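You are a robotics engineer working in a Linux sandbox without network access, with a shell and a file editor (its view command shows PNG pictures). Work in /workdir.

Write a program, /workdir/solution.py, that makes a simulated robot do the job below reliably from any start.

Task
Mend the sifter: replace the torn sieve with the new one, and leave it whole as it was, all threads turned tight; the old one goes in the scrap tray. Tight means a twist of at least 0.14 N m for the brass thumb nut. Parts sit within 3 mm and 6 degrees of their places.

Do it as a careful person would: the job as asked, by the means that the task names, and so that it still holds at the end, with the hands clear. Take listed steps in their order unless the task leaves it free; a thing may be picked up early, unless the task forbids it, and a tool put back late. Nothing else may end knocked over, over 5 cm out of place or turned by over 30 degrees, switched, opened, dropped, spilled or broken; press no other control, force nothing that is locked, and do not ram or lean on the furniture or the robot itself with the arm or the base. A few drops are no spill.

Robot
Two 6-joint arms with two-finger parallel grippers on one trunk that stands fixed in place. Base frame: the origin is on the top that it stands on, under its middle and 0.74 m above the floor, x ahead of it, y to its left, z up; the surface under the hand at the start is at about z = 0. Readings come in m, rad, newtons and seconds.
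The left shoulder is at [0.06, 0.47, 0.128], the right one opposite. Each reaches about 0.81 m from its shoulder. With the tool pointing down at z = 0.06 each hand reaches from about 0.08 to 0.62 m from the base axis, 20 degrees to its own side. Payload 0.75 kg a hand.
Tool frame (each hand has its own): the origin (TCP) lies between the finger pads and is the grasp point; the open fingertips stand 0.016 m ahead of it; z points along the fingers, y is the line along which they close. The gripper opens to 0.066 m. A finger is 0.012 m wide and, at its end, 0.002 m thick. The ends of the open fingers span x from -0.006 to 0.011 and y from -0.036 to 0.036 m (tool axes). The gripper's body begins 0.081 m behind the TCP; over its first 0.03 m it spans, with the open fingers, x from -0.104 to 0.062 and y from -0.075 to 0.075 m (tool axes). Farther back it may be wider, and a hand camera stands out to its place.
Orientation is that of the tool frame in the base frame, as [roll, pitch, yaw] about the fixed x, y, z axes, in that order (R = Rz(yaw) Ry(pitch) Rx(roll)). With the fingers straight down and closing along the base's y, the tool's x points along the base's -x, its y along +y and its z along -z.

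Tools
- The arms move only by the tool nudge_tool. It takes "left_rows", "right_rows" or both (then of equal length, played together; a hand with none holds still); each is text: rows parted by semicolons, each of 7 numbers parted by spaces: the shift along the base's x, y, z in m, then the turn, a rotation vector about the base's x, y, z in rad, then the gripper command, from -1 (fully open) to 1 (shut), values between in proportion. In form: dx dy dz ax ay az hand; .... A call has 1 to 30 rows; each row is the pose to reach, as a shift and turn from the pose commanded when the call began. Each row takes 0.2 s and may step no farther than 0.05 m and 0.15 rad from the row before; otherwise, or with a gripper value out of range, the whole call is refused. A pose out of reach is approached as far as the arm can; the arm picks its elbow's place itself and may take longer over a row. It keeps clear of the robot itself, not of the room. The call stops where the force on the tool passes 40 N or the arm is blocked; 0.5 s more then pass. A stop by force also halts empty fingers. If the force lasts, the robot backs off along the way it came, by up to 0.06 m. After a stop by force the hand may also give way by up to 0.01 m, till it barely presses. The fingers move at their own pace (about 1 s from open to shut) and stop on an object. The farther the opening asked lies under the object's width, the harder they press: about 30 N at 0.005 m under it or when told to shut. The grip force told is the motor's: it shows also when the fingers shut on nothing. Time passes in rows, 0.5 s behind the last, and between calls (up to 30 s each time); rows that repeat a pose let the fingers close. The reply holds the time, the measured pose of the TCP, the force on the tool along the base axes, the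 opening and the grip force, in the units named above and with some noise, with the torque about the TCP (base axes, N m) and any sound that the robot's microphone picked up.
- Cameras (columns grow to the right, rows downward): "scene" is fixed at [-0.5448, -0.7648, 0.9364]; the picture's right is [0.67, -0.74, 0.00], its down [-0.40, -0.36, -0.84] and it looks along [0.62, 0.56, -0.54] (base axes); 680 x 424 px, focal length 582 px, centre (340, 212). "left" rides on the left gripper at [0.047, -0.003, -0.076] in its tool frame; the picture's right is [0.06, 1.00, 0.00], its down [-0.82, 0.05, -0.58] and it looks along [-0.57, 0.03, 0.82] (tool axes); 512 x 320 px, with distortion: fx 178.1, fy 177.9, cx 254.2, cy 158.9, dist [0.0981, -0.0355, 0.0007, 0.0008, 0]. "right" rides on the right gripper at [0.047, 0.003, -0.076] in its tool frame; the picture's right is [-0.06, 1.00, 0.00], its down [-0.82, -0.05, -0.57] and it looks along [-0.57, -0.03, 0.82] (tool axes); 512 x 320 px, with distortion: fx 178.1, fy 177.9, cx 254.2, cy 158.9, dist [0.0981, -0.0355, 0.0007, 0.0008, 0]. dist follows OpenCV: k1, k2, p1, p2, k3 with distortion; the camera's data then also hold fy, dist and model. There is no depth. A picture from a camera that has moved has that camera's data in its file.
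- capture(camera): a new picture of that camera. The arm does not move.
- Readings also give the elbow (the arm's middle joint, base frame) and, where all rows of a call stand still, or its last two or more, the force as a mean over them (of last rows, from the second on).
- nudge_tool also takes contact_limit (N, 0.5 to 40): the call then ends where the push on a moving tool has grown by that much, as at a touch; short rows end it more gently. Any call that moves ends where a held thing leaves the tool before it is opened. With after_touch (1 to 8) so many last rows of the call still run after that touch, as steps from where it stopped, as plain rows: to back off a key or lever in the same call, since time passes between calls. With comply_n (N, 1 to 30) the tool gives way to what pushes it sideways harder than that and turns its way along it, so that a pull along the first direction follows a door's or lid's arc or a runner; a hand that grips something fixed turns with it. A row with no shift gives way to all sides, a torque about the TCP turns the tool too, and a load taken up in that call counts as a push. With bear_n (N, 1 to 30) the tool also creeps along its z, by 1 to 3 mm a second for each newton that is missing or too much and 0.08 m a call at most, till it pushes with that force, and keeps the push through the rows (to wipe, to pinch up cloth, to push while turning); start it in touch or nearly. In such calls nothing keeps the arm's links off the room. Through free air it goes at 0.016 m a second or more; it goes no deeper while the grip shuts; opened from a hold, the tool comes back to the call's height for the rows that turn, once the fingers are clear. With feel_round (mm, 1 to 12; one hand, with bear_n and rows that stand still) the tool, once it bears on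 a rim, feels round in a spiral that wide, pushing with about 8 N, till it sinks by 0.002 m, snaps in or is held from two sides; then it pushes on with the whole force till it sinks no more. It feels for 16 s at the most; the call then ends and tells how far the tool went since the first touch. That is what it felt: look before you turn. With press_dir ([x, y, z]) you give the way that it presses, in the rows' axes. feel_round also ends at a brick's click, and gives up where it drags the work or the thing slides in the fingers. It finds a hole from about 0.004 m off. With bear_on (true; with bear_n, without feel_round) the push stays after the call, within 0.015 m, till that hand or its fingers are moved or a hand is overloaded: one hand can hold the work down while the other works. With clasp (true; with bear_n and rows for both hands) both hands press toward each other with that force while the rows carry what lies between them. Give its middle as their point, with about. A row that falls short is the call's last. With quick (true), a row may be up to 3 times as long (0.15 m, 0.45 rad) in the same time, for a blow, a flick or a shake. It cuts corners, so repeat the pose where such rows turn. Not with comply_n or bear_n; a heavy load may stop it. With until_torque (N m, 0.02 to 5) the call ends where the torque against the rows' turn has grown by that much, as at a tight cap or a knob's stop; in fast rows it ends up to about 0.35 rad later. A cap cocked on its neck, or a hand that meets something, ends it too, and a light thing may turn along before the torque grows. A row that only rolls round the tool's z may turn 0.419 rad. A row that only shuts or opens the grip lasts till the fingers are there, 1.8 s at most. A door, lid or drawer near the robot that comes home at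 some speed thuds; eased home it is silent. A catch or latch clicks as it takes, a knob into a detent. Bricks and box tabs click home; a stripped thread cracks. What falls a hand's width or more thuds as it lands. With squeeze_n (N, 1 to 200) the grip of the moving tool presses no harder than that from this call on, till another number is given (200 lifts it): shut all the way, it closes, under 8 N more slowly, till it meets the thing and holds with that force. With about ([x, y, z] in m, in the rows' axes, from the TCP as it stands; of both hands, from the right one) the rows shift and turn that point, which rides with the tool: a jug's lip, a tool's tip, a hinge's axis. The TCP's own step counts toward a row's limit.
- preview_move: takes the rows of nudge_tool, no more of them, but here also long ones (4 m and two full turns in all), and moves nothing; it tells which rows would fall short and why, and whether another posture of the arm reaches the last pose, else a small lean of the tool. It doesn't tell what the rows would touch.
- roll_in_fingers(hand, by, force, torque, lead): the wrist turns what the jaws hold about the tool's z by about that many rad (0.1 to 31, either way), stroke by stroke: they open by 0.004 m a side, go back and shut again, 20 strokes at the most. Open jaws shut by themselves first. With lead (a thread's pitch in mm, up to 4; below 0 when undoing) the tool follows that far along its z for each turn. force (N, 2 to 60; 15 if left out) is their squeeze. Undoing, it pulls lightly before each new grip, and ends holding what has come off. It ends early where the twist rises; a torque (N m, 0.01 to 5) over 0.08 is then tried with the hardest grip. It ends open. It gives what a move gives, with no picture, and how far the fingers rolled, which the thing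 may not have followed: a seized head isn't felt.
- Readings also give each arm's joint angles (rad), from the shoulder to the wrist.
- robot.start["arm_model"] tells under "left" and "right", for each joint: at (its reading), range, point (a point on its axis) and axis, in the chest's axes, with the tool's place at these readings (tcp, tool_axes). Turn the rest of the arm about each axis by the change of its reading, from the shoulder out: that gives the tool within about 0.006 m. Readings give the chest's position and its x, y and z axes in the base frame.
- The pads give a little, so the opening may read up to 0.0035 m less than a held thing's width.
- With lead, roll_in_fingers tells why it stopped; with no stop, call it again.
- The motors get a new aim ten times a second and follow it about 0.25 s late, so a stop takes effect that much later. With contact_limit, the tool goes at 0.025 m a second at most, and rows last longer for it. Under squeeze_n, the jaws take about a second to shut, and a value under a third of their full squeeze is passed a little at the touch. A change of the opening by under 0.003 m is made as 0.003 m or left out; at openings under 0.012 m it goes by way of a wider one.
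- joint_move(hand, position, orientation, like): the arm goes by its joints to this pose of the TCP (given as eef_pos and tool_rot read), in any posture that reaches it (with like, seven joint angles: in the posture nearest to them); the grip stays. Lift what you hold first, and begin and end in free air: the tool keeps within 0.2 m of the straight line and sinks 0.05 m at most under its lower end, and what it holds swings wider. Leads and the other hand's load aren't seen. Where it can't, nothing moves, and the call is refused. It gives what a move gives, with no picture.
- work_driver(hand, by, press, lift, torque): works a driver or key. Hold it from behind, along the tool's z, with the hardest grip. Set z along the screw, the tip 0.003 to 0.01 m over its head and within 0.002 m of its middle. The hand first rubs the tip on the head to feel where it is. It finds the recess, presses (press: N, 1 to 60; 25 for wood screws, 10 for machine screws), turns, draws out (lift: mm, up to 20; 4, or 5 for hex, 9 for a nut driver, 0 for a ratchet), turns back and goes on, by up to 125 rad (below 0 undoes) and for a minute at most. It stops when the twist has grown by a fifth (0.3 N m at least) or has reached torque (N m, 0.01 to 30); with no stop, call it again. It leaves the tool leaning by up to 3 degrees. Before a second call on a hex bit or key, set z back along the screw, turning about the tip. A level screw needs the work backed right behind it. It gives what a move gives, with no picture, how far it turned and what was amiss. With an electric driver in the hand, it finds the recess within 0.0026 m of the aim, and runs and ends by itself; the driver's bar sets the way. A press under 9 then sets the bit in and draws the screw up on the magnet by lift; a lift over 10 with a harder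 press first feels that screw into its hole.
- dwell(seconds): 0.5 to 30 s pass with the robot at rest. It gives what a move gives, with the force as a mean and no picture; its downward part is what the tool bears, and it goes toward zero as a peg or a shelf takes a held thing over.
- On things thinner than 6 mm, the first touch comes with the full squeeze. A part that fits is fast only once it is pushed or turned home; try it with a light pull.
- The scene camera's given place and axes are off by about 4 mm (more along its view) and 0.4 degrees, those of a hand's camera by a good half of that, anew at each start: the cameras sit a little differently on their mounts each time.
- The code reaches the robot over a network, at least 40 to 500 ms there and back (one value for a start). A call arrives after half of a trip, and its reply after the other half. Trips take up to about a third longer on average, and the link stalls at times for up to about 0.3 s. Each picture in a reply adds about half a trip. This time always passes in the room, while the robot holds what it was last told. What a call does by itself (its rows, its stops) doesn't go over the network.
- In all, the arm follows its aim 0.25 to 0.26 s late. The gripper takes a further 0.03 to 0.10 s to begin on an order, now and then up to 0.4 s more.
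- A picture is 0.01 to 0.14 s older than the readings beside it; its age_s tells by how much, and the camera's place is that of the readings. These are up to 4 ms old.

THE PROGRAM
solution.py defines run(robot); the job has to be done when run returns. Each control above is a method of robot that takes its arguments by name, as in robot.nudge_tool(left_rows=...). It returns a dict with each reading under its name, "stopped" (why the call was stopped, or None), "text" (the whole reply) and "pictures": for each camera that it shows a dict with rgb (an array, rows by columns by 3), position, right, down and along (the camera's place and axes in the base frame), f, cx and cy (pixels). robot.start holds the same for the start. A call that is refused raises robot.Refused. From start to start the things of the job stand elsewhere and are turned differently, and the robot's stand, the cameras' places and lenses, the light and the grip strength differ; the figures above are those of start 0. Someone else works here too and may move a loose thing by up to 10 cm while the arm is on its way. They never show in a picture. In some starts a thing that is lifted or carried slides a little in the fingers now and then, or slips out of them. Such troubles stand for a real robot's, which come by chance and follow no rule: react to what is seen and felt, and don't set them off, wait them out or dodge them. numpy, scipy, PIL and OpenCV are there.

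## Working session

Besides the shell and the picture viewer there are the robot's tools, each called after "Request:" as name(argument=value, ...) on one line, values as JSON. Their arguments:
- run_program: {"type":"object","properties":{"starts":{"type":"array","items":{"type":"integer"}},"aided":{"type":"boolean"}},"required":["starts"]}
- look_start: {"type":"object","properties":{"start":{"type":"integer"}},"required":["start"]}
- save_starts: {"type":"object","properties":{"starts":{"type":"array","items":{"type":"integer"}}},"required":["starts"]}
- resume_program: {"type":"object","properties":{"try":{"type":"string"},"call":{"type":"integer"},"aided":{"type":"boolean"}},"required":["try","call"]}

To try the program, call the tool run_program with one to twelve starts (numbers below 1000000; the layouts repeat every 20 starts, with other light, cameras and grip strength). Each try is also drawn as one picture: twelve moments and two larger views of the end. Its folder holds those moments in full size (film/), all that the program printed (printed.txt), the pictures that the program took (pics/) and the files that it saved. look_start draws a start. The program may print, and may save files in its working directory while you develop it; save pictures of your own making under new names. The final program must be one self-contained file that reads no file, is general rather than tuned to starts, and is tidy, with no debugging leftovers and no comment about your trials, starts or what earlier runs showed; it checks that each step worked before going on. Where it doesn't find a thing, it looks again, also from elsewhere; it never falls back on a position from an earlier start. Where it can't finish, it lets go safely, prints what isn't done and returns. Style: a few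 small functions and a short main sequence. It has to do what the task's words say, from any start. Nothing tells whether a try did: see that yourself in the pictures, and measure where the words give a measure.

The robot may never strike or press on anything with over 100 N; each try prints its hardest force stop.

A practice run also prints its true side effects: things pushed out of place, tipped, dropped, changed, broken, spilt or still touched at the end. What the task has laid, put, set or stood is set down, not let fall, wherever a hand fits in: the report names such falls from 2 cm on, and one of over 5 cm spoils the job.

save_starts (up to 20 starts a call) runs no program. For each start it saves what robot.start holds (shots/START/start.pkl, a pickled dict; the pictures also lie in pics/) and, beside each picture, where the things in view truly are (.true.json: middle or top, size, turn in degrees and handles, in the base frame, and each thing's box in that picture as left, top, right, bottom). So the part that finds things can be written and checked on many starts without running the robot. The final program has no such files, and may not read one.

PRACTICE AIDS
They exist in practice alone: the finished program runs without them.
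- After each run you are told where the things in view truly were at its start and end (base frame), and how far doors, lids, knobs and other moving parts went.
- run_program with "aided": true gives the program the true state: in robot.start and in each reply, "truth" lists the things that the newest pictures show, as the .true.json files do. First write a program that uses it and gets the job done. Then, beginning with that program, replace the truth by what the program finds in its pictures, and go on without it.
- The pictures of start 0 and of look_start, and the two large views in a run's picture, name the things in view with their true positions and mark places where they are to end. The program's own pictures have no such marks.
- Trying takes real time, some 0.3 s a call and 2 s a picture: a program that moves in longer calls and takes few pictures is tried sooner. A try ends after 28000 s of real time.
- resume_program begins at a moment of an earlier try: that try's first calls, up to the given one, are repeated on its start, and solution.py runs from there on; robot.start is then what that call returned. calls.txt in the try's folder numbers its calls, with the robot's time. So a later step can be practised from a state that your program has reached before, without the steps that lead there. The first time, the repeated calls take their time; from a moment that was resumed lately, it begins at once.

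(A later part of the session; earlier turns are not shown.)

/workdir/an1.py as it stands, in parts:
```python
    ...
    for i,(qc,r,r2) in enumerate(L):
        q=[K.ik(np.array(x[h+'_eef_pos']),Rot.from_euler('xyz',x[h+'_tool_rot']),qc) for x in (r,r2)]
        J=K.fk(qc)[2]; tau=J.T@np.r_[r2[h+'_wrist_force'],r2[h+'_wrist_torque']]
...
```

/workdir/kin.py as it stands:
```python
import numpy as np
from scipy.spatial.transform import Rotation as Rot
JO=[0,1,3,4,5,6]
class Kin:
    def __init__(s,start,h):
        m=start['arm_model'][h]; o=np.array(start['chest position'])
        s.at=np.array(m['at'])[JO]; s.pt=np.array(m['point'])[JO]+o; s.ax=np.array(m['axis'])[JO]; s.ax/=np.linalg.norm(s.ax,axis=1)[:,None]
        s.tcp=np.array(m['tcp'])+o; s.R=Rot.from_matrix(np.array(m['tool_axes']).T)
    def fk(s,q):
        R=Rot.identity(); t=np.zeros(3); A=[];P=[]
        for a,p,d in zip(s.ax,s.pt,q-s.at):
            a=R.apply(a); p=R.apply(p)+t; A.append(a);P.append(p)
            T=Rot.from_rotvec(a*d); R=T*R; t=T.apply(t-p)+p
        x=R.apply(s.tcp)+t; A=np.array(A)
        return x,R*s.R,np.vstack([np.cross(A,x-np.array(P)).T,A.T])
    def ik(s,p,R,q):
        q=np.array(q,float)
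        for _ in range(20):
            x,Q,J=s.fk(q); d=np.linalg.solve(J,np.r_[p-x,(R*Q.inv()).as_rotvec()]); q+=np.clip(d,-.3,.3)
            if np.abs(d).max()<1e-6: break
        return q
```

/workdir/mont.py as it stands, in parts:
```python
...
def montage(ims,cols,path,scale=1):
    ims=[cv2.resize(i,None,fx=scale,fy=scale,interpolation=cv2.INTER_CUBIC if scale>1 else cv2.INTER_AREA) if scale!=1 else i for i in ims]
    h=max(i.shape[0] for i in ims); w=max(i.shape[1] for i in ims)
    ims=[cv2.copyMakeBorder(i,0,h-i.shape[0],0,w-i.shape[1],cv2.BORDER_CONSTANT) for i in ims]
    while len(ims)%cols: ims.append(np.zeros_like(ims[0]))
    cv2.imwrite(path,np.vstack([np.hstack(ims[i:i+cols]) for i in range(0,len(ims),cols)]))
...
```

Request:
run_program(starts=[0,3,7,8], aided=true)

```text
start 0: the program ran to its end; ended at 113 s after 80 calls; force stops 0; side effects: none; picture: runs/007_start0/film.png
truly, at the start (base frame, m): new sieve middle [0.241, 0.305, 0.02], turned 139.0 degrees; yellow sweeper middle [0.315, 0.092, 0.104], turned -90.0 degrees; brass thumb nut middle [0.315, 0.09, 0.132], turned -90.0 degrees; torn sieve middle [0.315, 0.09, 0.084], turned -90.0 degrees; scrap tray top [0.32, -0.13, 0.004], turned -90.0 degrees; sifter stand middle [0.315, 0.09, 0.068], turned -90.0 degrees; filling nozzle middle [0.261, 0.454, 0.025], turned -65.0 degrees; leaflet middle [0.533, 0.085, 0.133], turned -90.0 degrees; black push cap middle [0.375, 0.465, 0.011], turned -90.0 degrees; white piston middle [0.375, 0.55, 0.059], turned -90.0 degrees; pump barrel middle [0.255, 0.55, 0.043], turned -90.0 degrees; gift box left inner wall middle [0.195, -0.761, 0.001], turned to 0.0 degrees (shut 90.0, open 0.0)
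truly, at the end (base frame, m): new sieve middle [0.241, 0.305, 0.02], turned 139.0 degrees; yellow sweeper middle [0.315, 0.092, 0.104], turned -90.0 degrees; brass thumb nut middle [0.315, 0.09, 0.132], turned -90.0 degrees; torn sieve middle [0.315, 0.09, 0.084], turned -90.0 degrees; scrap tray top [0.32, -0.13, 0.004], turned -90.0 degrees; filling nozzle middle [0.261, 0.454, 0.025], turned -65.0 degrees; sifter stand middle [0.315, 0.09, 0.068], turned -90.0 degrees; scrap tray middle [0.32, -0.13, 0.015], turned -90.0 degrees; pump barrel middle [0.255, 0.55, 0.043], turned -90.0 degrees; black push cap middle [0.375, 0.465, 0.011], turned -90.0 degrees; white piston middle [0.375, 0.55, 0.059], turned -90.0 degrees; leaflet middle [0.533, 0.085, 0.133], turned -90.0 degrees
truly, parts that move: gift box left inner wall turns from 90 (shut) to 0 (open) degrees: 0 at the start, 0 to 0 on the way, 0 at the end
stopped in row 16 (left hand): the force on the tool changed by as much as was asked; the commanded pose now lies on the row's line, as far along as the tool got [-0.1 -0.3  1.3] [0.3176 0.0897 0.1561]

start 3: the program ran to its end; ended at 91 s after 80 calls; force stops 0; side effects: none; picture: runs/007_start3/film.png
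truly, at the start (base frame, m): new sieve middle [0.408, 0.204, 0.02], turned -111.0 degrees; yellow sweeper middle [0.315, -0.008, 0.104], turned -90.0 degrees; brass thumb nut middle [0.315, -0.01, 0.132], turned -90.0 degrees; torn sieve middle [0.315, -0.01, 0.084], turned -90.0 degrees; scrap tray top [0.32, -0.23, 0.004], turned -90.0 degrees; scrap tray middle [0.32, -0.23, 0.015], turned -90.0 degrees; sifter stand middle [0.315, -0.01, 0.068], turned -90.0 degrees; leaflet middle [0.595, -0.142, 0.133], turned -96.0 degrees; filling nozzle middle [0.261, 0.354, 0.025], turned -65.0 degrees; black push cap middle [0.375, 0.365, 0.011], turned -90.0 degrees; pump barrel middle [0.255, 0.45, 0.043], turned -90.0 degrees; white piston middle [0.375, 0.45, 0.059], turned -90.0 degrees
truly, at the end (base frame, m): new sieve middle [0.408, 0.204, 0.02], turned -111.0 degrees; yellow sweeper middle [0.315, -0.008, 0.104], turned -90.0 degrees; brass thumb nut middle [0.315, -0.01, 0.132], turned -90.0 degrees; torn sieve middle [0.315, -0.01, 0.084], turned -90.0 degrees; scrap tray top [0.32, -0.23, 0.004], turned -90.0 degrees; filling nozzle middle [0.261, 0.354, 0.025], turned -65.0 degrees; scrap tray middle [0.32, -0.23, 0.015], turned -90.0 degrees; pump barrel middle [0.255, 0.45, 0.043], turned -90.0 degrees; black push cap middle [0.375, 0.365, 0.011], turned -90.0 degrees; white piston middle [0.375, 0.45, 0.059], turned -90.0 degrees; sifter stand middle [0.315, -0.01, 0.068], turned -90.0 degrees
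stopped in row 4 (right hand): the force on the tool changed by as much as was asked; the commanded pose now lies on the row's line, as far along as the tool got [3.3 6.  1.8] [ 0.3206 -0.0068  0.1755]

start 7: the program ran to its end; ended at 96 s after 80 calls; force stops 0; side effects: none; picture: runs/007_start7/film.png
truly, at the start (base frame, m): new sieve middle [0.29, 0.154, 0.02], turned 47.0 degrees; yellow sweeper middle [0.315, -0.058, 0.104], turned -90.0 degrees; brass thumb nut middle [0.315, -0.06, 0.132], turned -90.0 degrees; torn sieve middle [0.315, -0.06, 0.084], turned -90.0 degrees; scrap tray top [0.32, -0.28, 0.004], turned -90.0 degrees; pump barrel middle [0.255, 0.4, 0.043], turned -90.0 degrees; white piston middle [0.375, 0.4, 0.059], turned -90.0 degrees; scrap tray middle [0.32, -0.28, 0.015], turned -90.0 degrees; sifter stand middle [0.315, -0.06, 0.068], turned -90.0 degrees; filler base middle [0.345, 0.59, 0.035], turned -90.0 degrees; filling nozzle middle [0.261, 0.304, 0.025], turned -65.0 degrees; valve holder middle [0.23, 0.59, 0.009], turned -90.0 degrees; black push cap middle [0.375, 0.315, 0.011], turned -90.0 degrees; leaflet middle [0.604, 0.59, 0.133], turned -90.0 degrees; leaflet middle [0.557, 0.008, 0.133], turned -85.0 degrees; cream hopper middle [0.365, 0.8, 0.06], turned -90.0 degrees
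truly, at the end (base frame, m): new sieve middle [0.29, 0.154, 0.02], turned 47.0 degrees; yellow sweeper middle [0.315, -0.058, 0.104], turned -90.0 degrees; brass thumb nut middle [0.315, -0.06, 0.132], turned -90.0 degrees; torn sieve middle [0.315, -0.06, 0.084], turned -90.0 degrees; scrap tray top [0.32, -0.28, 0.004], turned -90.0 degrees; filling nozzle middle [0.261, 0.304, 0.025], turned -65.0 degrees; pump barrel middle [0.255, 0.4, 0.043], turned -90.0 degrees; scrap tray middle [0.32, -0.28, 0.015], turned -90.0 degrees; black push cap middle [0.375, 0.315, 0.011], turned -90.0 degrees; white piston middle [0.375, 0.4, 0.059], turned -90.0 degrees; sifter stand middle [0.315, -0.06, 0.068], turned -90.0 degrees
stopped in row 16 (right hand): the force on the tool changed by as much as was asked; the commanded pose now lies on the row's line, as far along as the tool got [-2.8 -3.  -1.2] [ 0.3176 -0.0629  0.1556]

start 8: the program ran to its end; ended at 117 s after 80 calls; force stops 0; side effects: none; picture: runs/007_start8/film.png
truly, at the start (base frame, m): new sieve middle [0.264, 0.26, 0.02], turned 126.0 degrees; yellow sweeper middle [0.265, 0.042, 0.104], turned -90.0 degrees; brass thumb nut middle [0.265, 0.04, 0.132], turned -90.0 degrees; torn sieve middle [0.265, 0.04, 0.084], turned -90.0 degrees; scrap tray top [0.27, -0.18, 0.004], turned -90.0 degrees; sifter stand middle [0.265, 0.04, 0.068], turned -90.0 degrees; scrap tray middle [0.27, -0.18, 0.015], turned -90.0 degrees; leaflet middle [0.522, -0.1, 0.133], turned -82.0 degrees; filling nozzle middle [0.211, 0.404, 0.025], turned -65.0 degrees; black push cap middle [0.325, 0.415, 0.011], turned -90.0 degrees; white piston middle [0.325, 0.5, 0.059], turned -90.0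 degrees; pump barrel middle [0.205, 0.5, 0.043], turned -90.0 degrees
truly, at the end (base frame, m): new sieve middle [0.264, 0.26, 0.02], turned 126.0 degrees; yellow sweeper middle [0.265, 0.042, 0.104], turned -90.0 degrees; brass thumb nut middle [0.265, 0.04, 0.132], turned -90.0 degrees; torn sieve middle [0.265, 0.04, 0.084], turned -90.0 degrees; scrap tray top [0.27, -0.18, 0.004], turned -90.0 degrees; filling nozzle middle [0.211, 0.404, 0.025], turned -65.0 degrees; scrap tray middle [0.27, -0.18, 0.015], turned -90.0 degrees; black push cap middle [0.325, 0.415, 0.011], turned -90.0 degrees; sifter stand middle [0.265, 0.04, 0.068], turned -90.0 degrees; pump barrel middle [0.205, 0.5, 0.043], turned -90.0 degrees; white piston middle [0.325, 0.5, 0.059], turned -90.0 degrees; leaflet middle [0.522, -0.1, 0.133], turned -82.0 degrees
stopped in row 16 (left hand): the force on the tool changed by as much as was asked; the commanded pose now lies on the row's line, as far along as the tool got [-0.9  2.9 -0.9] [0.2677 0.0427 0.1557]
```

```bash
cd /workdir; cat > vis2.py <<'EOF'
import numpy as np, cv2
from scipy.spatial.transform import Rotation as Rot
from scipy.optimize import least_squares
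UP=np.array([0,0,1.])
def unit(v): return v/np.linalg.norm(v,axis=-1,keepdims=True)
def turn_between(a,b): return Rot.align_vectors([b],[a])[0]
class View:
    def __init__(s,pic):
        s.rgb=np.asarray(pic['rgb']); s.p=np.array(pic['position'],float)
        s.R=Rot.from_matrix(np.array([pic['right'],pic['down'],pic['along']]).T).as_matrix()
        s.f=np.array([pic['f'],pic.get('fy',pic['f'])]); s.c=np.array([pic['cx'],pic['cy']])
        s.k=np.array(pic.get('dist',np.zeros(5)),float)
        s.img=cv2.GaussianBlur(s.rgb.astype(np.float32),(0,0),0.7)
        s.clear=s.unfingered()
    def unfingered(s):
        m=cv2.morphologyEx((s.img.max(2)<38).astype(np.uint8),cv2.MORPH_OPEN,np.ones((3,3),np.uint8))
        l=cv2.connectedComponents(m)[1]; keep=np.setdiff1d(l[220:],[0])
        return 1-cv2.dilate(np.isin(l,keep).astype(np.float32),np.ones((5,5),np.uint8))
    def turn(s,T,about): s.p=about+T.apply(s.p-about); s.R=T.as_matrix()@s.R
    def proj(s,P):
        Q=(P-s.p)@s.R
        z=np.maximum(Q[...,2],1e-3); x=Q[...,0]/z; y=Q[...,1]/z; r=np.minimum(x*x+y*y,2.6)
        k1,k2,p1,p2,k3=s.k; g=1+r*(k1+r*(k2+r*k3))
        return np.stack([x*g+2*p1*x*y+p2*(r+2*x*x),y*g+p1*(r+2*y*y)+2*p2*x*y],-1)*s.f+s.c
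    def sample(s,uv,img):
        o=cv2.remap(img,uv.reshape(-1,uv.shape[-2],2).astype(np.float32),None,cv2.INTER_LINEAR,borderMode=cv2.BORDER_REPLICATE)
        return o.reshape(uv.shape[:-1]+img.shape[2:])
    def seen(s,uv):
        h,w=s.clear.shape
        return (uv[...,0]>1)&(uv[...,1]>1)&(uv[...,0]<w-2)&(uv[...,1]<h-2)&(s.sample(uv,s.clear)>.9)
def across(axis):
    u=unit(np.cross([0,1.,0],axis)); return u,np.cross(axis,u)
def circle(o,axis,r,h,n=120):
    a=np.arange(n)[:,None]*2*np.pi/n; u,w=across(axis)
    return o+h*axis+r*(np.cos(a)*u+np.sin(a)*w)
def plane(v,o,axis,half,res):
    g=np.arange(-round(half/res),round(half/res)+1)*res; u,w=across(axis)
    P=o+g[:,None,None]*u+g[None,:,None]*w; uv=v.proj(P)
    return P,v.sample(uv,v.img),v.seen(uv)
def edges(v,P,o,reach,sign,img=None):
    u=v.proj(P); t=np.roll(u,-1,0)-np.roll(u,1,0); n=unit(np.stack([t[:,1],-t[:,0]],1)+1e-9)
    n*=np.sign(np.sum(n*(u-v.proj(o)),1))[:,None]
    s=np.arange(-reach-1,reach+1.01,.25)
    I=v.sample(u[:,None]+n[:,None]*s[:,None],v.img if img is None else img).reshape(len(u),len(s),-1)
    G=I[:,4:]-I[:,:-4]; s=s[2:-2]
    g=sign*G.mean(2) if sign else np.sqrt(np.mean(G**2,2))
    k=np.argmax(g*(1-.4*(s/reach)**2),1); top=g[np.arange(len(u)),k]
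    wt=(np.abs(s-s[k][:,None])<1.3)*np.maximum(g-.6*top[:,None],0)
    e=u+n*((wt*s).sum(1)/(wt.sum(1)+1e-9))[:,None]
    vis=v.seen(u[None])[0]
    return e,n,(top>3)&(k>0)&(k<len(s)-1)&vis&v.seen(e[None])[0],vis
def fit(v,o,axis,rings,reaches,stiff=20):
    u,w=across(axis); x=np.zeros(5)
    pose=lambda x:(o+x[:3],unit(axis+x[3]*u+x[4]*w))
    for reach in reaches:
        c,a=pose(x); M=[edges(v,circle(c,a,r,h),c+h*a,reach,sg) for r,h,sg in rings]
        def miss(x):
            c,a=pose(x)
            return np.concatenate([np.sum((v.proj(circle(c,a,r,h))-e)*n,1)[ok] for (r,h,_),(e,n,ok,_) in zip(rings,M)])
        for _ in range(5):
            m=miss(x); J=np.stack([(miss(x+d)-m)/1e-5 for d in np.eye(5)*1e-5],1)
            W=1/(1+(m/(.2*reach))**2); P=np.array([30,30,30,stiff,stiff])**2*.1
            x=x-np.linalg.solve(J.T@(J*W[:,None])+np.diag(P),J.T@(W*m)+P*x)
    good=np.sum(np.abs(miss(x))<.6)
    return (*pose(x),good/max(sum(m[3].sum() for m in M),40*len(rings)))
RIM_Z=.1046
RIM=[(.0699,0,1),(.0737,0,0)]
def ring_search(v,o,axis,half,res=.0015):
    P,T,ok=plane(v,o,axis,half+.085,res); L=np.log(T.min(2)+25); n=int(.084/res); rr=np.hypot(*np.mgrid[-n:n+1,-n:n+1])*res
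    best=(-1,)
    for r in (.068,.070,.072,.074,.076):
        def mean(r0):
            K=np.exp(-((rr-r0)/.0018)**2).astype(np.float32); K/=K.sum()
            return cv2.filter2D(L*ok,-1,K),cv2.filter2D(ok.astype(np.float32),-1,K)
        (a,na),(b,nb)=mean(r),mean(r-.0055)
        S=((a/(na+1e-3)-b/(nb+1e-3))*np.minimum(np.minimum(na,nb),.7)**2)[n:-n,n:-n]
        i=np.unravel_index(S.argmax(),S.shape); c=P[n:-n,n:-n][i]
        best=max(best,(S[i],tuple(v.p+(c-v.p)*.072/r)))
    return np.array(best[1]),best[0]
def draw(v,curves,sc=2):
    im=cv2.resize(v.rgb[...,::-1],None,fx=sc,fy=sc,interpolation=cv2.INTER_CUBIC)
    for P in curves:
        for u in v.proj(P): cv2.circle(im,tuple(np.round(((u+.5)*sc-.5)*16).astype(int).tolist()),12,(0,255,0),-1,cv2.LINE_AA,4)
    return im
EOF
cat > an2.py <<'EOF'
import pickle,sys,mont,time
from vis2 import *
np.set_printoptions(suppress=True,precision=1,linewidth=200,sign=' ')
ims=[]
for f in sys.argv[1:]:
    st,L=pickle.load(open(f,'rb')); T={t['name']:t for t in st['truth']}; c=np.array(T['sifter stand']['centre'])*[1,1,0]+[0,0,RIM_Z]; print(f)
    for tag,h,r,cap in L:
        if tag in('new','tray','grip'): continue
        v=View(cap['pictures'][h]); tcp=np.array(r[h+'_eef_pos'])
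        o,sc=ring_search(v,c,UP,.04)
        o,a,q=fit(v,o,UP,RIM[:1],(6,4,3)); o,a,q=fit(v,o,a,RIM,(2.5,2,2))
        o2,a2,q2=fit(v,o,a,RIM+[(.0605,.067-RIM_Z,0),(.014,.139-RIM_Z,0)],(2.5,2,2))
        T1=turn_between(a,UP);T2=turn_between(a2,UP)
        print(h[0],tag,np.round((tcp-c)*1e3),'q %.2f %.2f'%(q,q2),'rot',T1.as_rotvec(degrees=True)[:2],T2.as_rotvec(degrees=True)[:2],'d',(c-T2.apply(o2-tcp)-tcp)*1e3)
        ims.append(draw(v,[circle(o2,a2,r_,h_,50) for r_,h_,_ in RIM],1))
mont.montage(ims[:20],4,'tmp/a.png',.75)
EOF
time python3 an2.py runs/007_start3/log.pkl runs/007_start7/log.pkl runs/007_start8/log.pkl
```

```text
runs/007_start3/log.pkl
l home [-116.  284.  199.] q 1.00 0.79 rot [-1.7  0.9] [-1.1  0.6] d [-1.   0.6 -1.9]
r home [-117. -261.  200.] q 0.82 0.52 rot [ 7.8  4.2] [ 9.  3.] d [ 14.4  42.6 -81.1]
l lean [ -0.  -2. 110.] q 1.00 0.95 rot [-0.9  0.7] [-1.3  0.9] d [-0.1  0.1 -0. ]
l lean [-0. -1. 86.] q 1.00 0.95 rot [-1.4  0.6] [-1.3  0.9] d [ 0.1  0.2 -0.1]
l lean [ 40.   2.  85.] q 1.00 0.91 rot [-1.2  0.6] [-1.4  0.8] d [ 0.3 -0.5  0.1]
l lean [-42.  -1.  86.] q 0.99 0.85 rot [-1.3  0.9] [-1.3  1. ] d [-0.   0.7 -0.2]
l lean [  2.  40.  88.] q 0.89 0.86 rot [-1.5  0.7] [-1.4  0.9] d [ 0.8 -0.2 -0.1]
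r lean [  5.  -2. 109.] q 0.94 0.86 rot [ 1.6  3.9] [ 1.8  4.1] d [-1.  -4.6  7.7]
r lean [-2.  2. 86.] q 0.95 0.86 rot [ 1.6  4.2] [ 1.9  4.1] d [-1.1 -4.3  7.3]
r lean [41. -3. 86.] q 0.94 0.88 rot [ 2.1  4. ] [ 2.   3.9] d [-1.3 -3.8  6.9]
r lean [-43.   2.  87.] q 0.90 0.85 rot [ 1.2  4.2] [ 1.5  4.2] d [-1.4 -5.   7.3]
r lean [  3. -41.  88.] q 0.80 0.78 rot [ 2.3  4.1] [ 2.2  4.1] d [-0.5 -3.5  7.1]
r roll [-3.  1. 66.] q 0.94 0.90 rot [ 1.7  3.8] [ 1.7  4. ] d [-0.8 -2.7  6.2]
r roll [  1.   1.  69.] q 0.97 0.85 rot [ 1.8  3.9] [ 2.  4.] d [-1.3 -3.4  6.8]
r roll [-0. -1. 71.] q 0.95 0.84 rot [ 1.6  4.1] [ 1.7  4.2] d [-1.  -4.4  6.8]
r roll [-2.  0. 74.] q 1.00 0.86 rot [ 1.3  4. ] [ 1.7  4.1] d [-0.4 -5.   6.9]
r touch [  6.   3.  67.] q 1.00 0.83 rot [ 1.7  4. ] [ 1.8  4.2] d [-1.2 -4.4  6.7]
runs/007_start7/log.pkl
l home [-115.  330.  192.] q 0.42 0.35 rot [ 2.8 -1. ] [ 1.6 -0.2] d [22.2 -1.7 30.9]
r home [-115. -209.  199.] q 0.93 0.75 rot [ 3.5 -1. ] [ 2.8 -0.9] d [ 4.1  3.2 -0.4]
l lean [  1.  -2. 118.] q 1.00 0.96 rot [ 2.2 -0.1] [ 1.9  0.2] d [ 1.9  1.9 -5.3]
l lean [  3.   1.  85.] q 1.00 0.96 rot [ 2.1  0.2] [ 1.9  0.3] d [ 1.7  1.6 -5.3]
l lean [ 40.   3.  85.] q 1.00 0.94 rot [ 2.1  0.3] [ 1.9  0.4] d [ 1.5  0.7 -5.4]
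l lean [-43.  -3.  88.] q 0.68 0.88 rot [ 1.  -2.1] [ 1.8  0.1] d [ 1.8  2.8 -5.4]
l lean [  1.  41.  86.] q 0.91 0.88 rot [ 1.8  0.3] [ 1.8  0.4] d [ 2.2  1.6 -5.2]
r lean [ -0.  -2. 114.] q 0.97 0.87 rot [ 2.5 -0.9] [ 2.6 -0.9] d [-3.5  7.2  0.6]
r lean [  0.   1.  85.] q 0.93 0.86 rot [ 2.5 -0.8] [ 2.6 -0.8] d [-3.8  7.6  1.4]
r lean [38. -2. 83.] q 0.90 0.85 rot [ 2.5 -1. ] [ 2.4 -1.1] d [-3.4  8.7  1.1]
r lean [-40.   1.  86.] q 0.90 0.87 rot [ 2.1 -0.7] [ 2.6 -0.7] d [-4.6  6.   1.5]
r lean [  2. -42.  86.] q 0.88 0.83 rot [ 2.5 -1. ] [ 2.4 -1. ] d [-1.2  7.7  1.4]
r roll [-2.  0. 69.] q 0.94 0.86 rot [ 3.  -1.3] [ 2.8 -1.2] d [-6.5  6.7  0. ]
r roll [-0. -0. 69.] q 0.90 0.83 rot [ 2.7 -1.1] [ 2.6 -1.1] d [-5.   6.6  0.4]
r roll [-0.  1. 70.] q 0.93 0.86 rot [ 2.3 -0.9] [ 2.5 -1. ] d [-4.   7.8  0.3]
r roll [-1. -0. 71.] q 0.93 0.91 rot [ 1.8 -1.2] [ 2.4 -1.2] d [-4.1  8.9  0.4]
r touch [ 3. -3. 51.] q 0.99 0.86 rot [ 2.3 -0.9] [ 2.4 -1. ] d [-4.1  7.9  0.5]
runs/007_start8/log.pkl
l home [-65. 232. 200.] q 0.89 0.81 rot [ 1.4 -3.8] [ 1.1 -3.7] d [ 6.   1.6 -0.2]
r home [ -66. -310.  199.] q 0.65 0.62 rot [ 2.5 -0.6] [ 2.6 -0.3] d [-5.3  8.7  0.6]
l lean [  1.  -2. 115.] q 1.00 0.93 rot [ 0.6 -3.7] [ 0.4 -3.4] d [ 2.2 -3.1 -1.2]
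l lean [-1.  0. 86.] q 1.00 0.90 rot [ 0.5 -3.7] [ 0.4 -3.5] d [ 2.4 -3.3 -0.7]
l lean [ 39.   2.  83.] q 1.00 0.89 rot [ 1.  -3.5] [ 0.7 -3.4] d [ 1.9 -3.2 -1. ]
l lean [-39.   1.  86.] q 0.98 0.88 rot [ 0.2 -3.6] [ 0.2 -3.5] d [ 2.7 -3.9 -0.8]
l lean [  1.  40.  88.] q 0.95 0.86 rot [ 0.7 -3.6] [ 0.7 -3.4] d [ 2.7 -3.  -0.9]
l roll [-3. -1. 68.] q 0.86 0.79 rot [ 0.8 -4.1] [ 0.6 -3.9] d [-0.2 -2.1 -0.3]
l roll [-0.  0. 70.] q 0.89 0.83 rot [ 0.6 -3.9] [ 0.5 -3.8] d [ 1.4 -2.1 -0.7]
l roll [-1. -1. 71.] q 1.00 0.81 rot [ 0.6 -3.8] [ 0.4 -3.6] d [ 2.3 -3.4 -0.8]
l roll [-1.  0. 72.] q 0.98 0.85 rot [ 0.4 -3.5] [ 0.5 -3.3] d [ 2.2 -5.  -0.9]
l touch [  3.   3.  51.] q 0.99 0.75 rot [ 0.8 -3.7] [ 0.5 -3.5] d [ 2.7 -3.4 -0.8]
r lean [ -2.   0. 110.] q 0.95 0.91 rot [ 2.4  0.4] [ 2.7  0.3] d [-4.8  3.9  3.7]
r lean [  0.   2.  86.] q 0.89 0.87 rot [ 2.7  0.4] [ 2.6  0.3] d [-4.5  3.5  4.2]
r lean [41. -2. 83.] q 0.87 0.84 rot [ 2.8  0.1] [ 2.7 -0. ] d [-4.5  3.9  4.1]
r lean [-39.  -0.  89.] q 0.90 0.84 rot [ 2.5  0.3] [ 2.6  0.4] d [-5.4  3.2  3.9]
r lean [ -0. -39.  87.] q 0.87 0.85 rot [ 2.7  0.1] [ 2.6  0.1] d [-4.   3.7  4. ]
real	0m7.288s
user	0m7.254s
sys	0m0.160s
```

```bash
cd /workdir; python3 -c "
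import pickle,mont,cv2,numpy as np
st,L=pickle.load(open('runs/007_start8/log.pkl','rb'))
ims=[]
g=lambda im:(255*(im/255.)**.6).astype(np.uint8)
for tag,h,r,cap in L:
    if tag in('grip','touch') or (tag=='home'):
        print(tag,h,r[h+'_width']); ims.append(g(cap['pictures'][h]['rgb'][80:240,136:376,::-1]))
mont.montage(ims,2,'tmp/a.png',2.6)
"
```

```text
home left 0.066
home right 0.066
grip left 0.0428
grip left 0.0279
grip left 0.0
touch left 0.0
```

View /workdir/tmp/a.png

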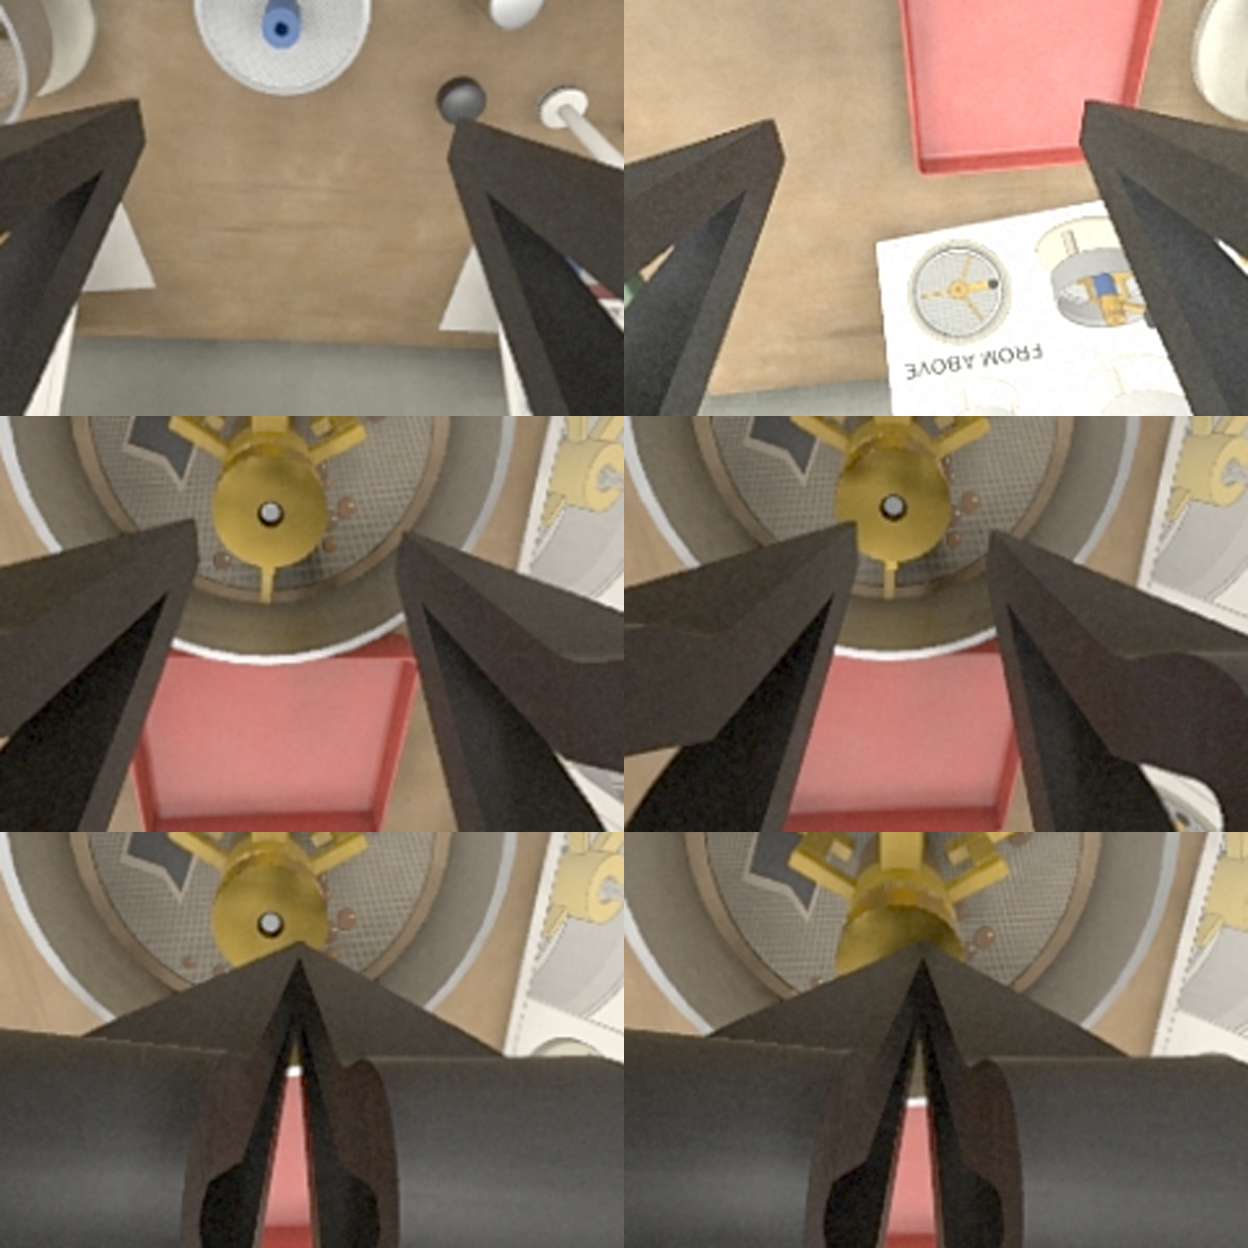

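```bash
cd /workdir; python3 - <<'EOF'
s=open('vis2.py').read()
s=s.replace("""    u=v.proj(P); t=np.roll(u,-1,0)-np.roll(u,1,0); n=""","""    u=v.proj(P); t=np.gradient(u,axis=0); n=""")
open('vis2.py','w').write(s)
EOF
cat > an3.py <<'EOF'
import pickle,sys,mont,time,glob
from vis2 import *
np.set_printoptions(suppress=True,precision=2,linewidth=200,sign=' ')
items=[]
for i in range(20):
    d=pickle.load(open(f'shots/{i}/start.pkl','rb'))
    for h in('left','right'): items.append(((i,h),h,d,d['pictures'][h]))
for i in (0,3,7,8):
    st,L=pickle.load(open(f'runs/007_start{i}/log.pkl','rb'))
    items+=[((i,h),h,r,cap['pictures'][h]) for tag,h,r,cap in L if tag in('home','new','tray') or tag=='grip' and r[h+'_width']>.01]
V=[]
for key,h,r,pic in items:
    v=View(pic); R=Rot.from_euler('xyz',r[h+'_tool_rot']); v.p=R.inv().apply(v.p-r[h+'_eef_pos']); v.R=R.inv().as_matrix()@v.R; v.w=r[h+'_width']; v.key=key; v.clear[:]=1; v.L=np.log(v.img.mean(2)+10)*40; v.G=v.img.mean(2); V.append(v)
def lines(g,w):
    xa,xb,dy,c,yc,d,yd=g; out=[]
    for s in(1,-1):
        f=lambda x,y,z:np.array([x,s*(w/2+dy+y),z])
        A,B=f(xa,0,.0165),f(xb,0,.0165); C=f(xb-c,yc,-.0135); D=f(xa+d,yd,-.0035); inside=f(0,.004,0)
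        out+=[(np.linspace(A,B,12)[2:-2],inside),(np.linspace(B,C,26)[2:],inside),(np.linspace(A,D,22)[2:],inside)]
    return out
g=np.array([.0055,-.0055,0,.008,0,.005,.01])
v=V[0]
def coarse(v,g):
    best=(-1e9,)
    U=[];N=[]
    for P,ins in lines(g,v.w):
        u=v.proj(P); t=np.gradient(u,axis=0); n=unit(np.stack([t[:,1],-t[:,0]],1)); n*=np.sign(np.sum(n*(u-v.proj(ins)),1))[:,None]; U.append(u);N.append(n)
    U=np.vstack(U);N=np.vstack(N); S=np.mgrid[-18:19,-18:19].reshape(2,-1).T
    sc=np.clip(v.sample(U+2.5*N+S[:,None],v.L)-v.sample(U-2.5*N+S[:,None],v.L),-25,25).mean(1)
    return -v.R@np.r_[S[sc.argmax()]/178*.1,0]*-1
def meas(v,g,m,reach): v.M=[edges(v,P+m,ins+m,reach,1,v.G) for P,ins in lines(g,v.w)]
def res(v,g,m): return np.concatenate([np.sum((v.proj(P+m)-e)*n,1)[ok] for (P,_),(e,n,ok,_) in zip(lines(g,v.w),v.M)])
from scipy.sparse import lil_matrix
for rnd in range(2):
  keys=sorted({v.key for v in V}); M={}
  for v in V: M.setdefault(v.key,coarse(v,g))
  for reach in (7,4,3,2) if rnd==0 else (3,2):
    for v in V: meas(v,g,M[v.key],reach)
    def f(X):
        m=X[7:].reshape(-1,3)
        return np.concatenate([res(v,X[:7],m[keys.index(v.key)]) for v in V]+[m.mean(0)*1e4,[X[5]*1e3-5]])
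    X=np.r_[g,np.concatenate([M[k] for k in keys])]
    for it in range(4):
        r=f(X); J=np.zeros((len(r),len(X))); own=np.concatenate([[keys.index(v.key)]*sum(m[2].sum() for m in v.M) for v in V])
        for k in range(7): d=np.zeros(len(X)); d[k]=1e-5; J[:,k]=(f(X+d)-r)/1e-5
        for k in range(3):
            d=np.zeros(len(X)); d[7+k::3]=1e-5; j=(f(X+d)-r)/1e-5; J[np.arange(len(own)),7+3*own+k]=j[:len(own)]; J[len(own)+k,7+k::3]=1e4/len(keys)
        W=1/(1+(r/(.2*reach))**2); W[len(own):]=10
        X-=np.linalg.solve(J.T@(J*W[:,None])+np.eye(len(X))*1e3,J.T@(W*r))
    g=X[:7]; M=dict(zip(keys,X[7:].reshape(-1,3))); print(g*1e3,np.median(np.abs(f(X))))
print(np.std(list(M.values()),0)*1e3)
for v in V:
    if v.key[0] in (3,7,8):
        m=least_squares(lambda m:res(v,g,m),M[v.key],loss='cauchy',f_scale=.4,x_scale=1e-3).x; print(v.key,v.w,m*1e3,'%.2f'%np.mean(np.abs(res(v,g,m))<.6))
mont.montage([draw(v,[P+M[v.key] for P,_ in lines(g,v.w)],2)[180:460,260:760] for v in V[5:50:8]],3,'tmp/a.png')
EOF
time python3 an3.py
```

```text
[ 8.93 -1.33 -0.32 11.03  2.83  3.32 12.14] 0.3262385462076275
[ 8.91 -1.34 -0.29 11.17  3.18  3.7   9.75] 0.2537447738622056
[ 8.89 -1.37 -0.24 11.01  3.1   3.73  9.82] 0.23540086313669428
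[ 8.89 -1.37 -0.23 10.91  3.05  3.93  9.12] 0.2181133438285251
[ 8.92 -1.37 -0.12 10.14  2.65  3.8   9.6 ] 0.2699097953893576
[ 8.91 -1.39 -0.12 10.31  2.74  3.99  8.9 ] 0.24478862828098333
[ 1.53  1.47  1.91]
(3, 'left') 0.066 [-0.91 -2.22 -1.71] 0.96
(3, 'right') 0.066 [ 0.08 -1.2   2.4 ] 0.95
(7, 'left') 0.0659 [-0.4   0.08 -1.11] 1.00
(7, 'right') 0.0659 [-1.18  1.99 -1.17] 0.82
(8, 'left') 0.066 [-1.19 -2.77 -0.86] 1.00
(8, 'right') 0.066 [-0.7  -0.82  1.43] 0.93
(3, 'left') 0.066 [-1.07 -2.33 -1.76] 1.00
(3, 'right') 0.066 [ 0.04 -1.14  2.19] 1.00
(3, 'left') 0.066 [-0.65 -1.22 -1.95] 0.98
(3, 'left') 0.066 [-0.95 -1.13 -1.84] 1.00
(3, 'left') 0.066 [-0.92 -1.16 -1.65] 1.00
(3, 'right') 0.043 [-0.33 -0.66  2.07] 0.97
(3, 'right') 0.0281 [-0.14 -0.29  2.08] 0.93
(3, 'right') 0.0655 [-0.39 -0.42  1.84] 1.00
(7, 'left') 0.0659 [-0.45  0.35 -1.33] 1.00
(7, 'right') 0.0659 [-1.26  1.8  -0.77] 0.92
(7, 'left') 0.0659 [ 0.03 -0.47 -1.67] 0.99
(7, 'left') 0.0659 [ 0.31 -0.57 -1.55] 0.98
(7, 'left') 0.0659 [ 0.18 -0.48 -1.51] 1.00
(7, 'right') 0.0428 [-0.45  1.43 -1.03] 0.89
(7, 'right') 0.0281 [-0.68  1.16 -0.26] 0.94
(7, 'right') 0.0659 [-0.75  1.23 -0.99] 0.93
(8, 'left') 0.066 [-1.01 -2.74 -0.49] 1.00
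(8, 'right') 0.066 [-0.73 -0.89  1.29] 0.87
(8, 'left') 0.0428 [-0.79 -1.53 -1.33] 0.94
(8, 'left') 0.0279 [-0.8  -1.46 -1.04] 0.96
(8, 'left') 0.066 [-1.03 -1.38 -0.71] 1.00
(8, 'left') 0.066 [-1.15 -1.52 -0.52] 1.00
(8, 'left') 0.066 [-0.74 -1.71 -0.25] 0.98
(8, 'right') 0.066 [-1.5  -0.03  1.03] 1.00
real	0m7.895s
user	0m10.141s
sys	0m0.578s
```

View /workdir/tmp/a.png

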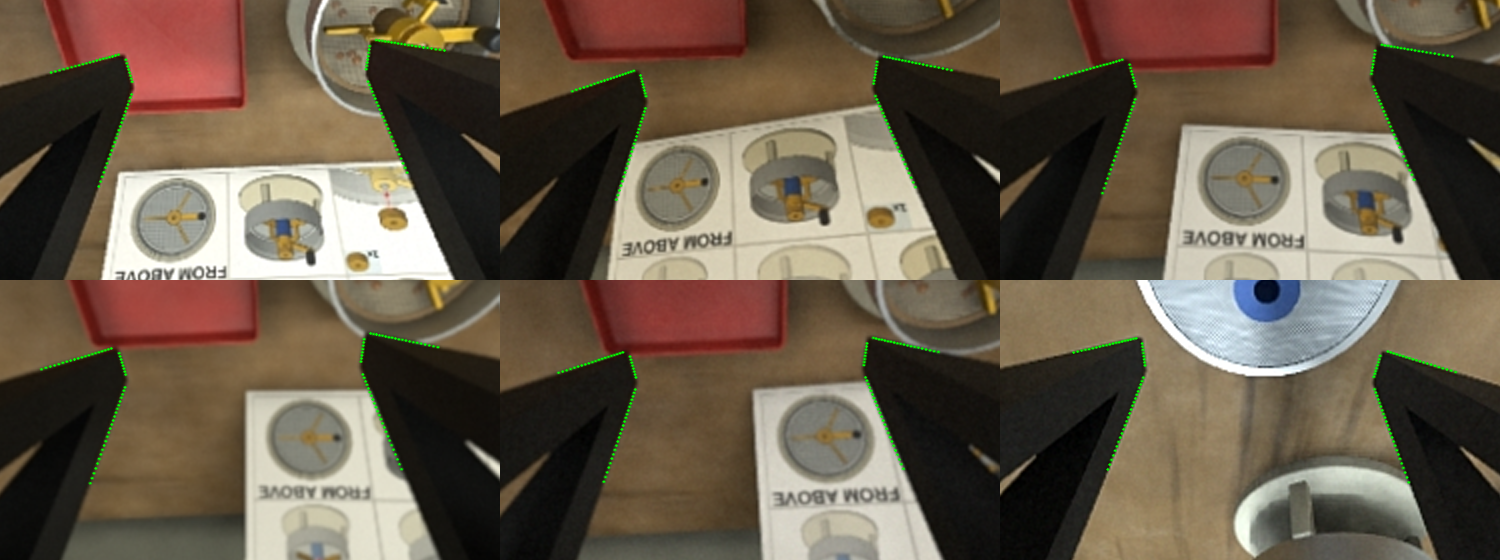

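```bash
cd /workdir; cat > an4.py <<'EOF'
import pickle,sys
from vis2 import *
from kin import *
np.set_printoptions(suppress=True,precision=2,linewidth=200,sign=' ')
for i in (3,7,8,0):
    st,L=pickle.load(open(f'runs/007_start{i}/log.pkl','rb')); T={t['name']:t for t in st['truth']}; c=np.array(T['sifter stand']['centre'])*[1,1,0]+[0,0,RIM_Z]
    A=[];b=[]
    for tag,h,r,cap in L:
        v=View(cap['pictures'][h]); R=Rot.from_euler('xyz',r[h+'_tool_rot']); tcp=np.array(r[h+'_eef_pos'])
        x,Q,_=Kin(st,h).fk(np.array(r[h+'_joint angles'])[JO])
        if i==8: print(h[0],tag,R.inv().apply(v.p-tcp)*1e3,(R.inv()*Rot.from_matrix(v.R)).as_euler('xyz',degrees=True),'tcp-fk',(tcp-x)*1e3,(R*Q.inv()).as_rotvec(degrees=True))
        if tag in('roll','touch'):
            o,sc=ring_search(v,c,UP,.04)
            o,a,q=fit(v,o,UP,RIM[:1],(6,4,3)); o,a,q=fit(v,o,a,RIM,(2.5,2,2))
            o2,a2,q2=fit(v,o,a,RIM+[(.0605,.067-RIM_Z,0),(.014,.139-RIM_Z,0)],(2.5,2,2))
            T2=turn_between(a2,UP); d=c-T2.apply(o2-tcp)-tcp
            if tag=='roll': A.append(np.c_[np.eye(2),(T2*R).as_matrix()[:2,:2]]); b.append(d[:2])
            else: print(i,'touch: tcp z by camera',(tcp+d)[2]*1e3)
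    x,res=np.linalg.lstsq(np.vstack(A),np.concatenate(b),rcond=None)[:2]; print(i,'axis off',x[:2]*1e3,'mount m',-x[2:]*1e3,np.sqrt(res)*1e3)
EOF
time python3 an4.py
```

```text
3 touch: tcp z by camera 178.6118488499606
3 axis off [-0.1 -3.7] mount m [-0.64 -1.06] [ 0.18]
7 touch: tcp z by camera 156.18102117161772
7 axis off [-5.67  8.32] mount m [-0.74  1.6 ] [ 0.2]
l home [ 46.57  -3.39 -74.91] [-35.06  -0.01  86.56] tcp-fk [-0.38  0.19 -0.01] [ 0.07  0.06 -0.11]
r home [ 47.88   2.32 -75.22] [-35.06   0.05  93.32] tcp-fk [ 0.16  0.08 -0.14] [-0.   -0.01 -0.1 ]
l lean [ 46.52  -2.31 -74.93] [-35.05  -0.01  86.62] tcp-fk [ 0.34  0.1  -0.37] [ 0.04  0.04  0.08]
l lean [ 46.52  -2.3  -75.02] [-35.1   0.   86.6] tcp-fk [ 0.34  0.29 -0.48] [ 0.09  0.02  0.07]
l lean [ 46.69  -2.32 -75.  ] [-35.09  -0.04  86.54] tcp-fk [-0.09 -0.1  -0.5 ] [ 0.08  0.03 -0.04]
l lean [ 46.71  -2.49 -74.89] [-35.16  -0.04  86.53] tcp-fk [ 0.09  0.31  0.11] [ 0.1  -0.02 -0.06]
l lean [ 46.32  -2.39 -74.85] [-35.11  -0.04  86.59] tcp-fk [-0.15  0.04 -0.23] [ 0.08  0.05  0.03]
l roll [ 46.75  -3.35 -75.13] [-35.05   0.08  86.61] tcp-fk [ 0.45  0.24 -0.83] [ 0.05  0.02  0.03]
l roll [ 46.45  -2.71 -75.13] [-35.09   0.01  86.56] tcp-fk [ 0.34  0.25 -0.38] [ 0.01  0.08  0.1 ]
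l roll [ 46.62  -2.08 -75.05] [-35.16  -0.04  86.53] tcp-fk [-0.34  0.06 -0.66] [ 0.12  0.   -0.09]
l roll [ 47.08  -2.31 -75.07] [-35.12   0.01  86.53] tcp-fk [-0.21 -0.19 -0.07] [ 0.01  0.02 -0.03]
l grip [ 46.6   -2.11 -75.26] [-35.14  -0.01  86.57] tcp-fk [-0.13 -0.05 -0.47] [ 0.01  0.04  0.03]
l grip [ 46.46  -2.06 -74.98] [-35.1    0.02  86.59] tcp-fk [-0.07  0.18 -0.34] [ 0.02 -0.01  0.03]
l grip [ 46.61  -1.96 -74.88] [-35.11  -0.02  86.6 ] tcp-fk [-0.37  0.28 -0.44] [ 0.14 -0.01  0.03]
l touch [ 46.55  -2.4  -75.17] [-35.11   0.    86.58] tcp-fk [-0.22 -0.36  0.36] [-0.05  0.01  0.01]
8 touch: tcp z by camera 154.91102021622405
l new [ 46.65  -1.92 -75.2 ] [-35.1   -0.05  86.57] tcp-fk [ 0.23  0.14 -0.39] [ 0.08  0.01  0.05]
l new [ 46.44  -2.18 -74.92] [-35.06  -0.    86.56] tcp-fk [ 0.2   0.07  0.14] [-0.07 -0.02  0.04]
l new [ 46.82  -2.33 -74.74] [-35.03   0.02  86.61] tcp-fk [ 0.   -0.23  0.05] [-0.04  0.09  0.05]
r lean [ 47.3    3.74 -75.32] [-35.16   0.07  93.45] tcp-fk [ 0.49 -0.29  0.15] [-0.04 -0.09 -0.02]
r lean [ 47.37   3.7  -75.24] [-35.12   0.05  93.43] tcp-fk [ 0.41 -0.03  0.16] [ 0.02  0.01 -0.1 ]
r lean [ 47.23   3.58 -75.34] [-35.13   0.02  93.45] tcp-fk [ 0.01  0.09  0.18] [-0.   -0.    0.08]
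r lean [ 47.04   3.48 -75.33] [-35.09  -0.01  93.42] tcp-fk [-0.35  0.2  -0.04] [ 0.03  0.04 -0.01]
r lean [ 47.55   3.64 -75.4 ] [-35.1    0.03  93.42] tcp-fk [ 0.06  0.53  0.65] [ 0.05 -0.04  0.01]
r tray [ 47.11   3.36 -75.52] [-35.13   0.02  93.39] tcp-fk [-0.25  0.21  0.27] [ 0.06  0.05 -0.02]
8 axis off [ 0.45 -3.97] mount m [-0.64 -1.9 ] [ 0.13]
0 touch: tcp z by camera 156.4111275051823
0 axis off [ 0.72  4.19] mount m [-1.42  3.28] [ 0.21]
real	0m3.400s
user	0m3.563s
sys	0m0.060s
```

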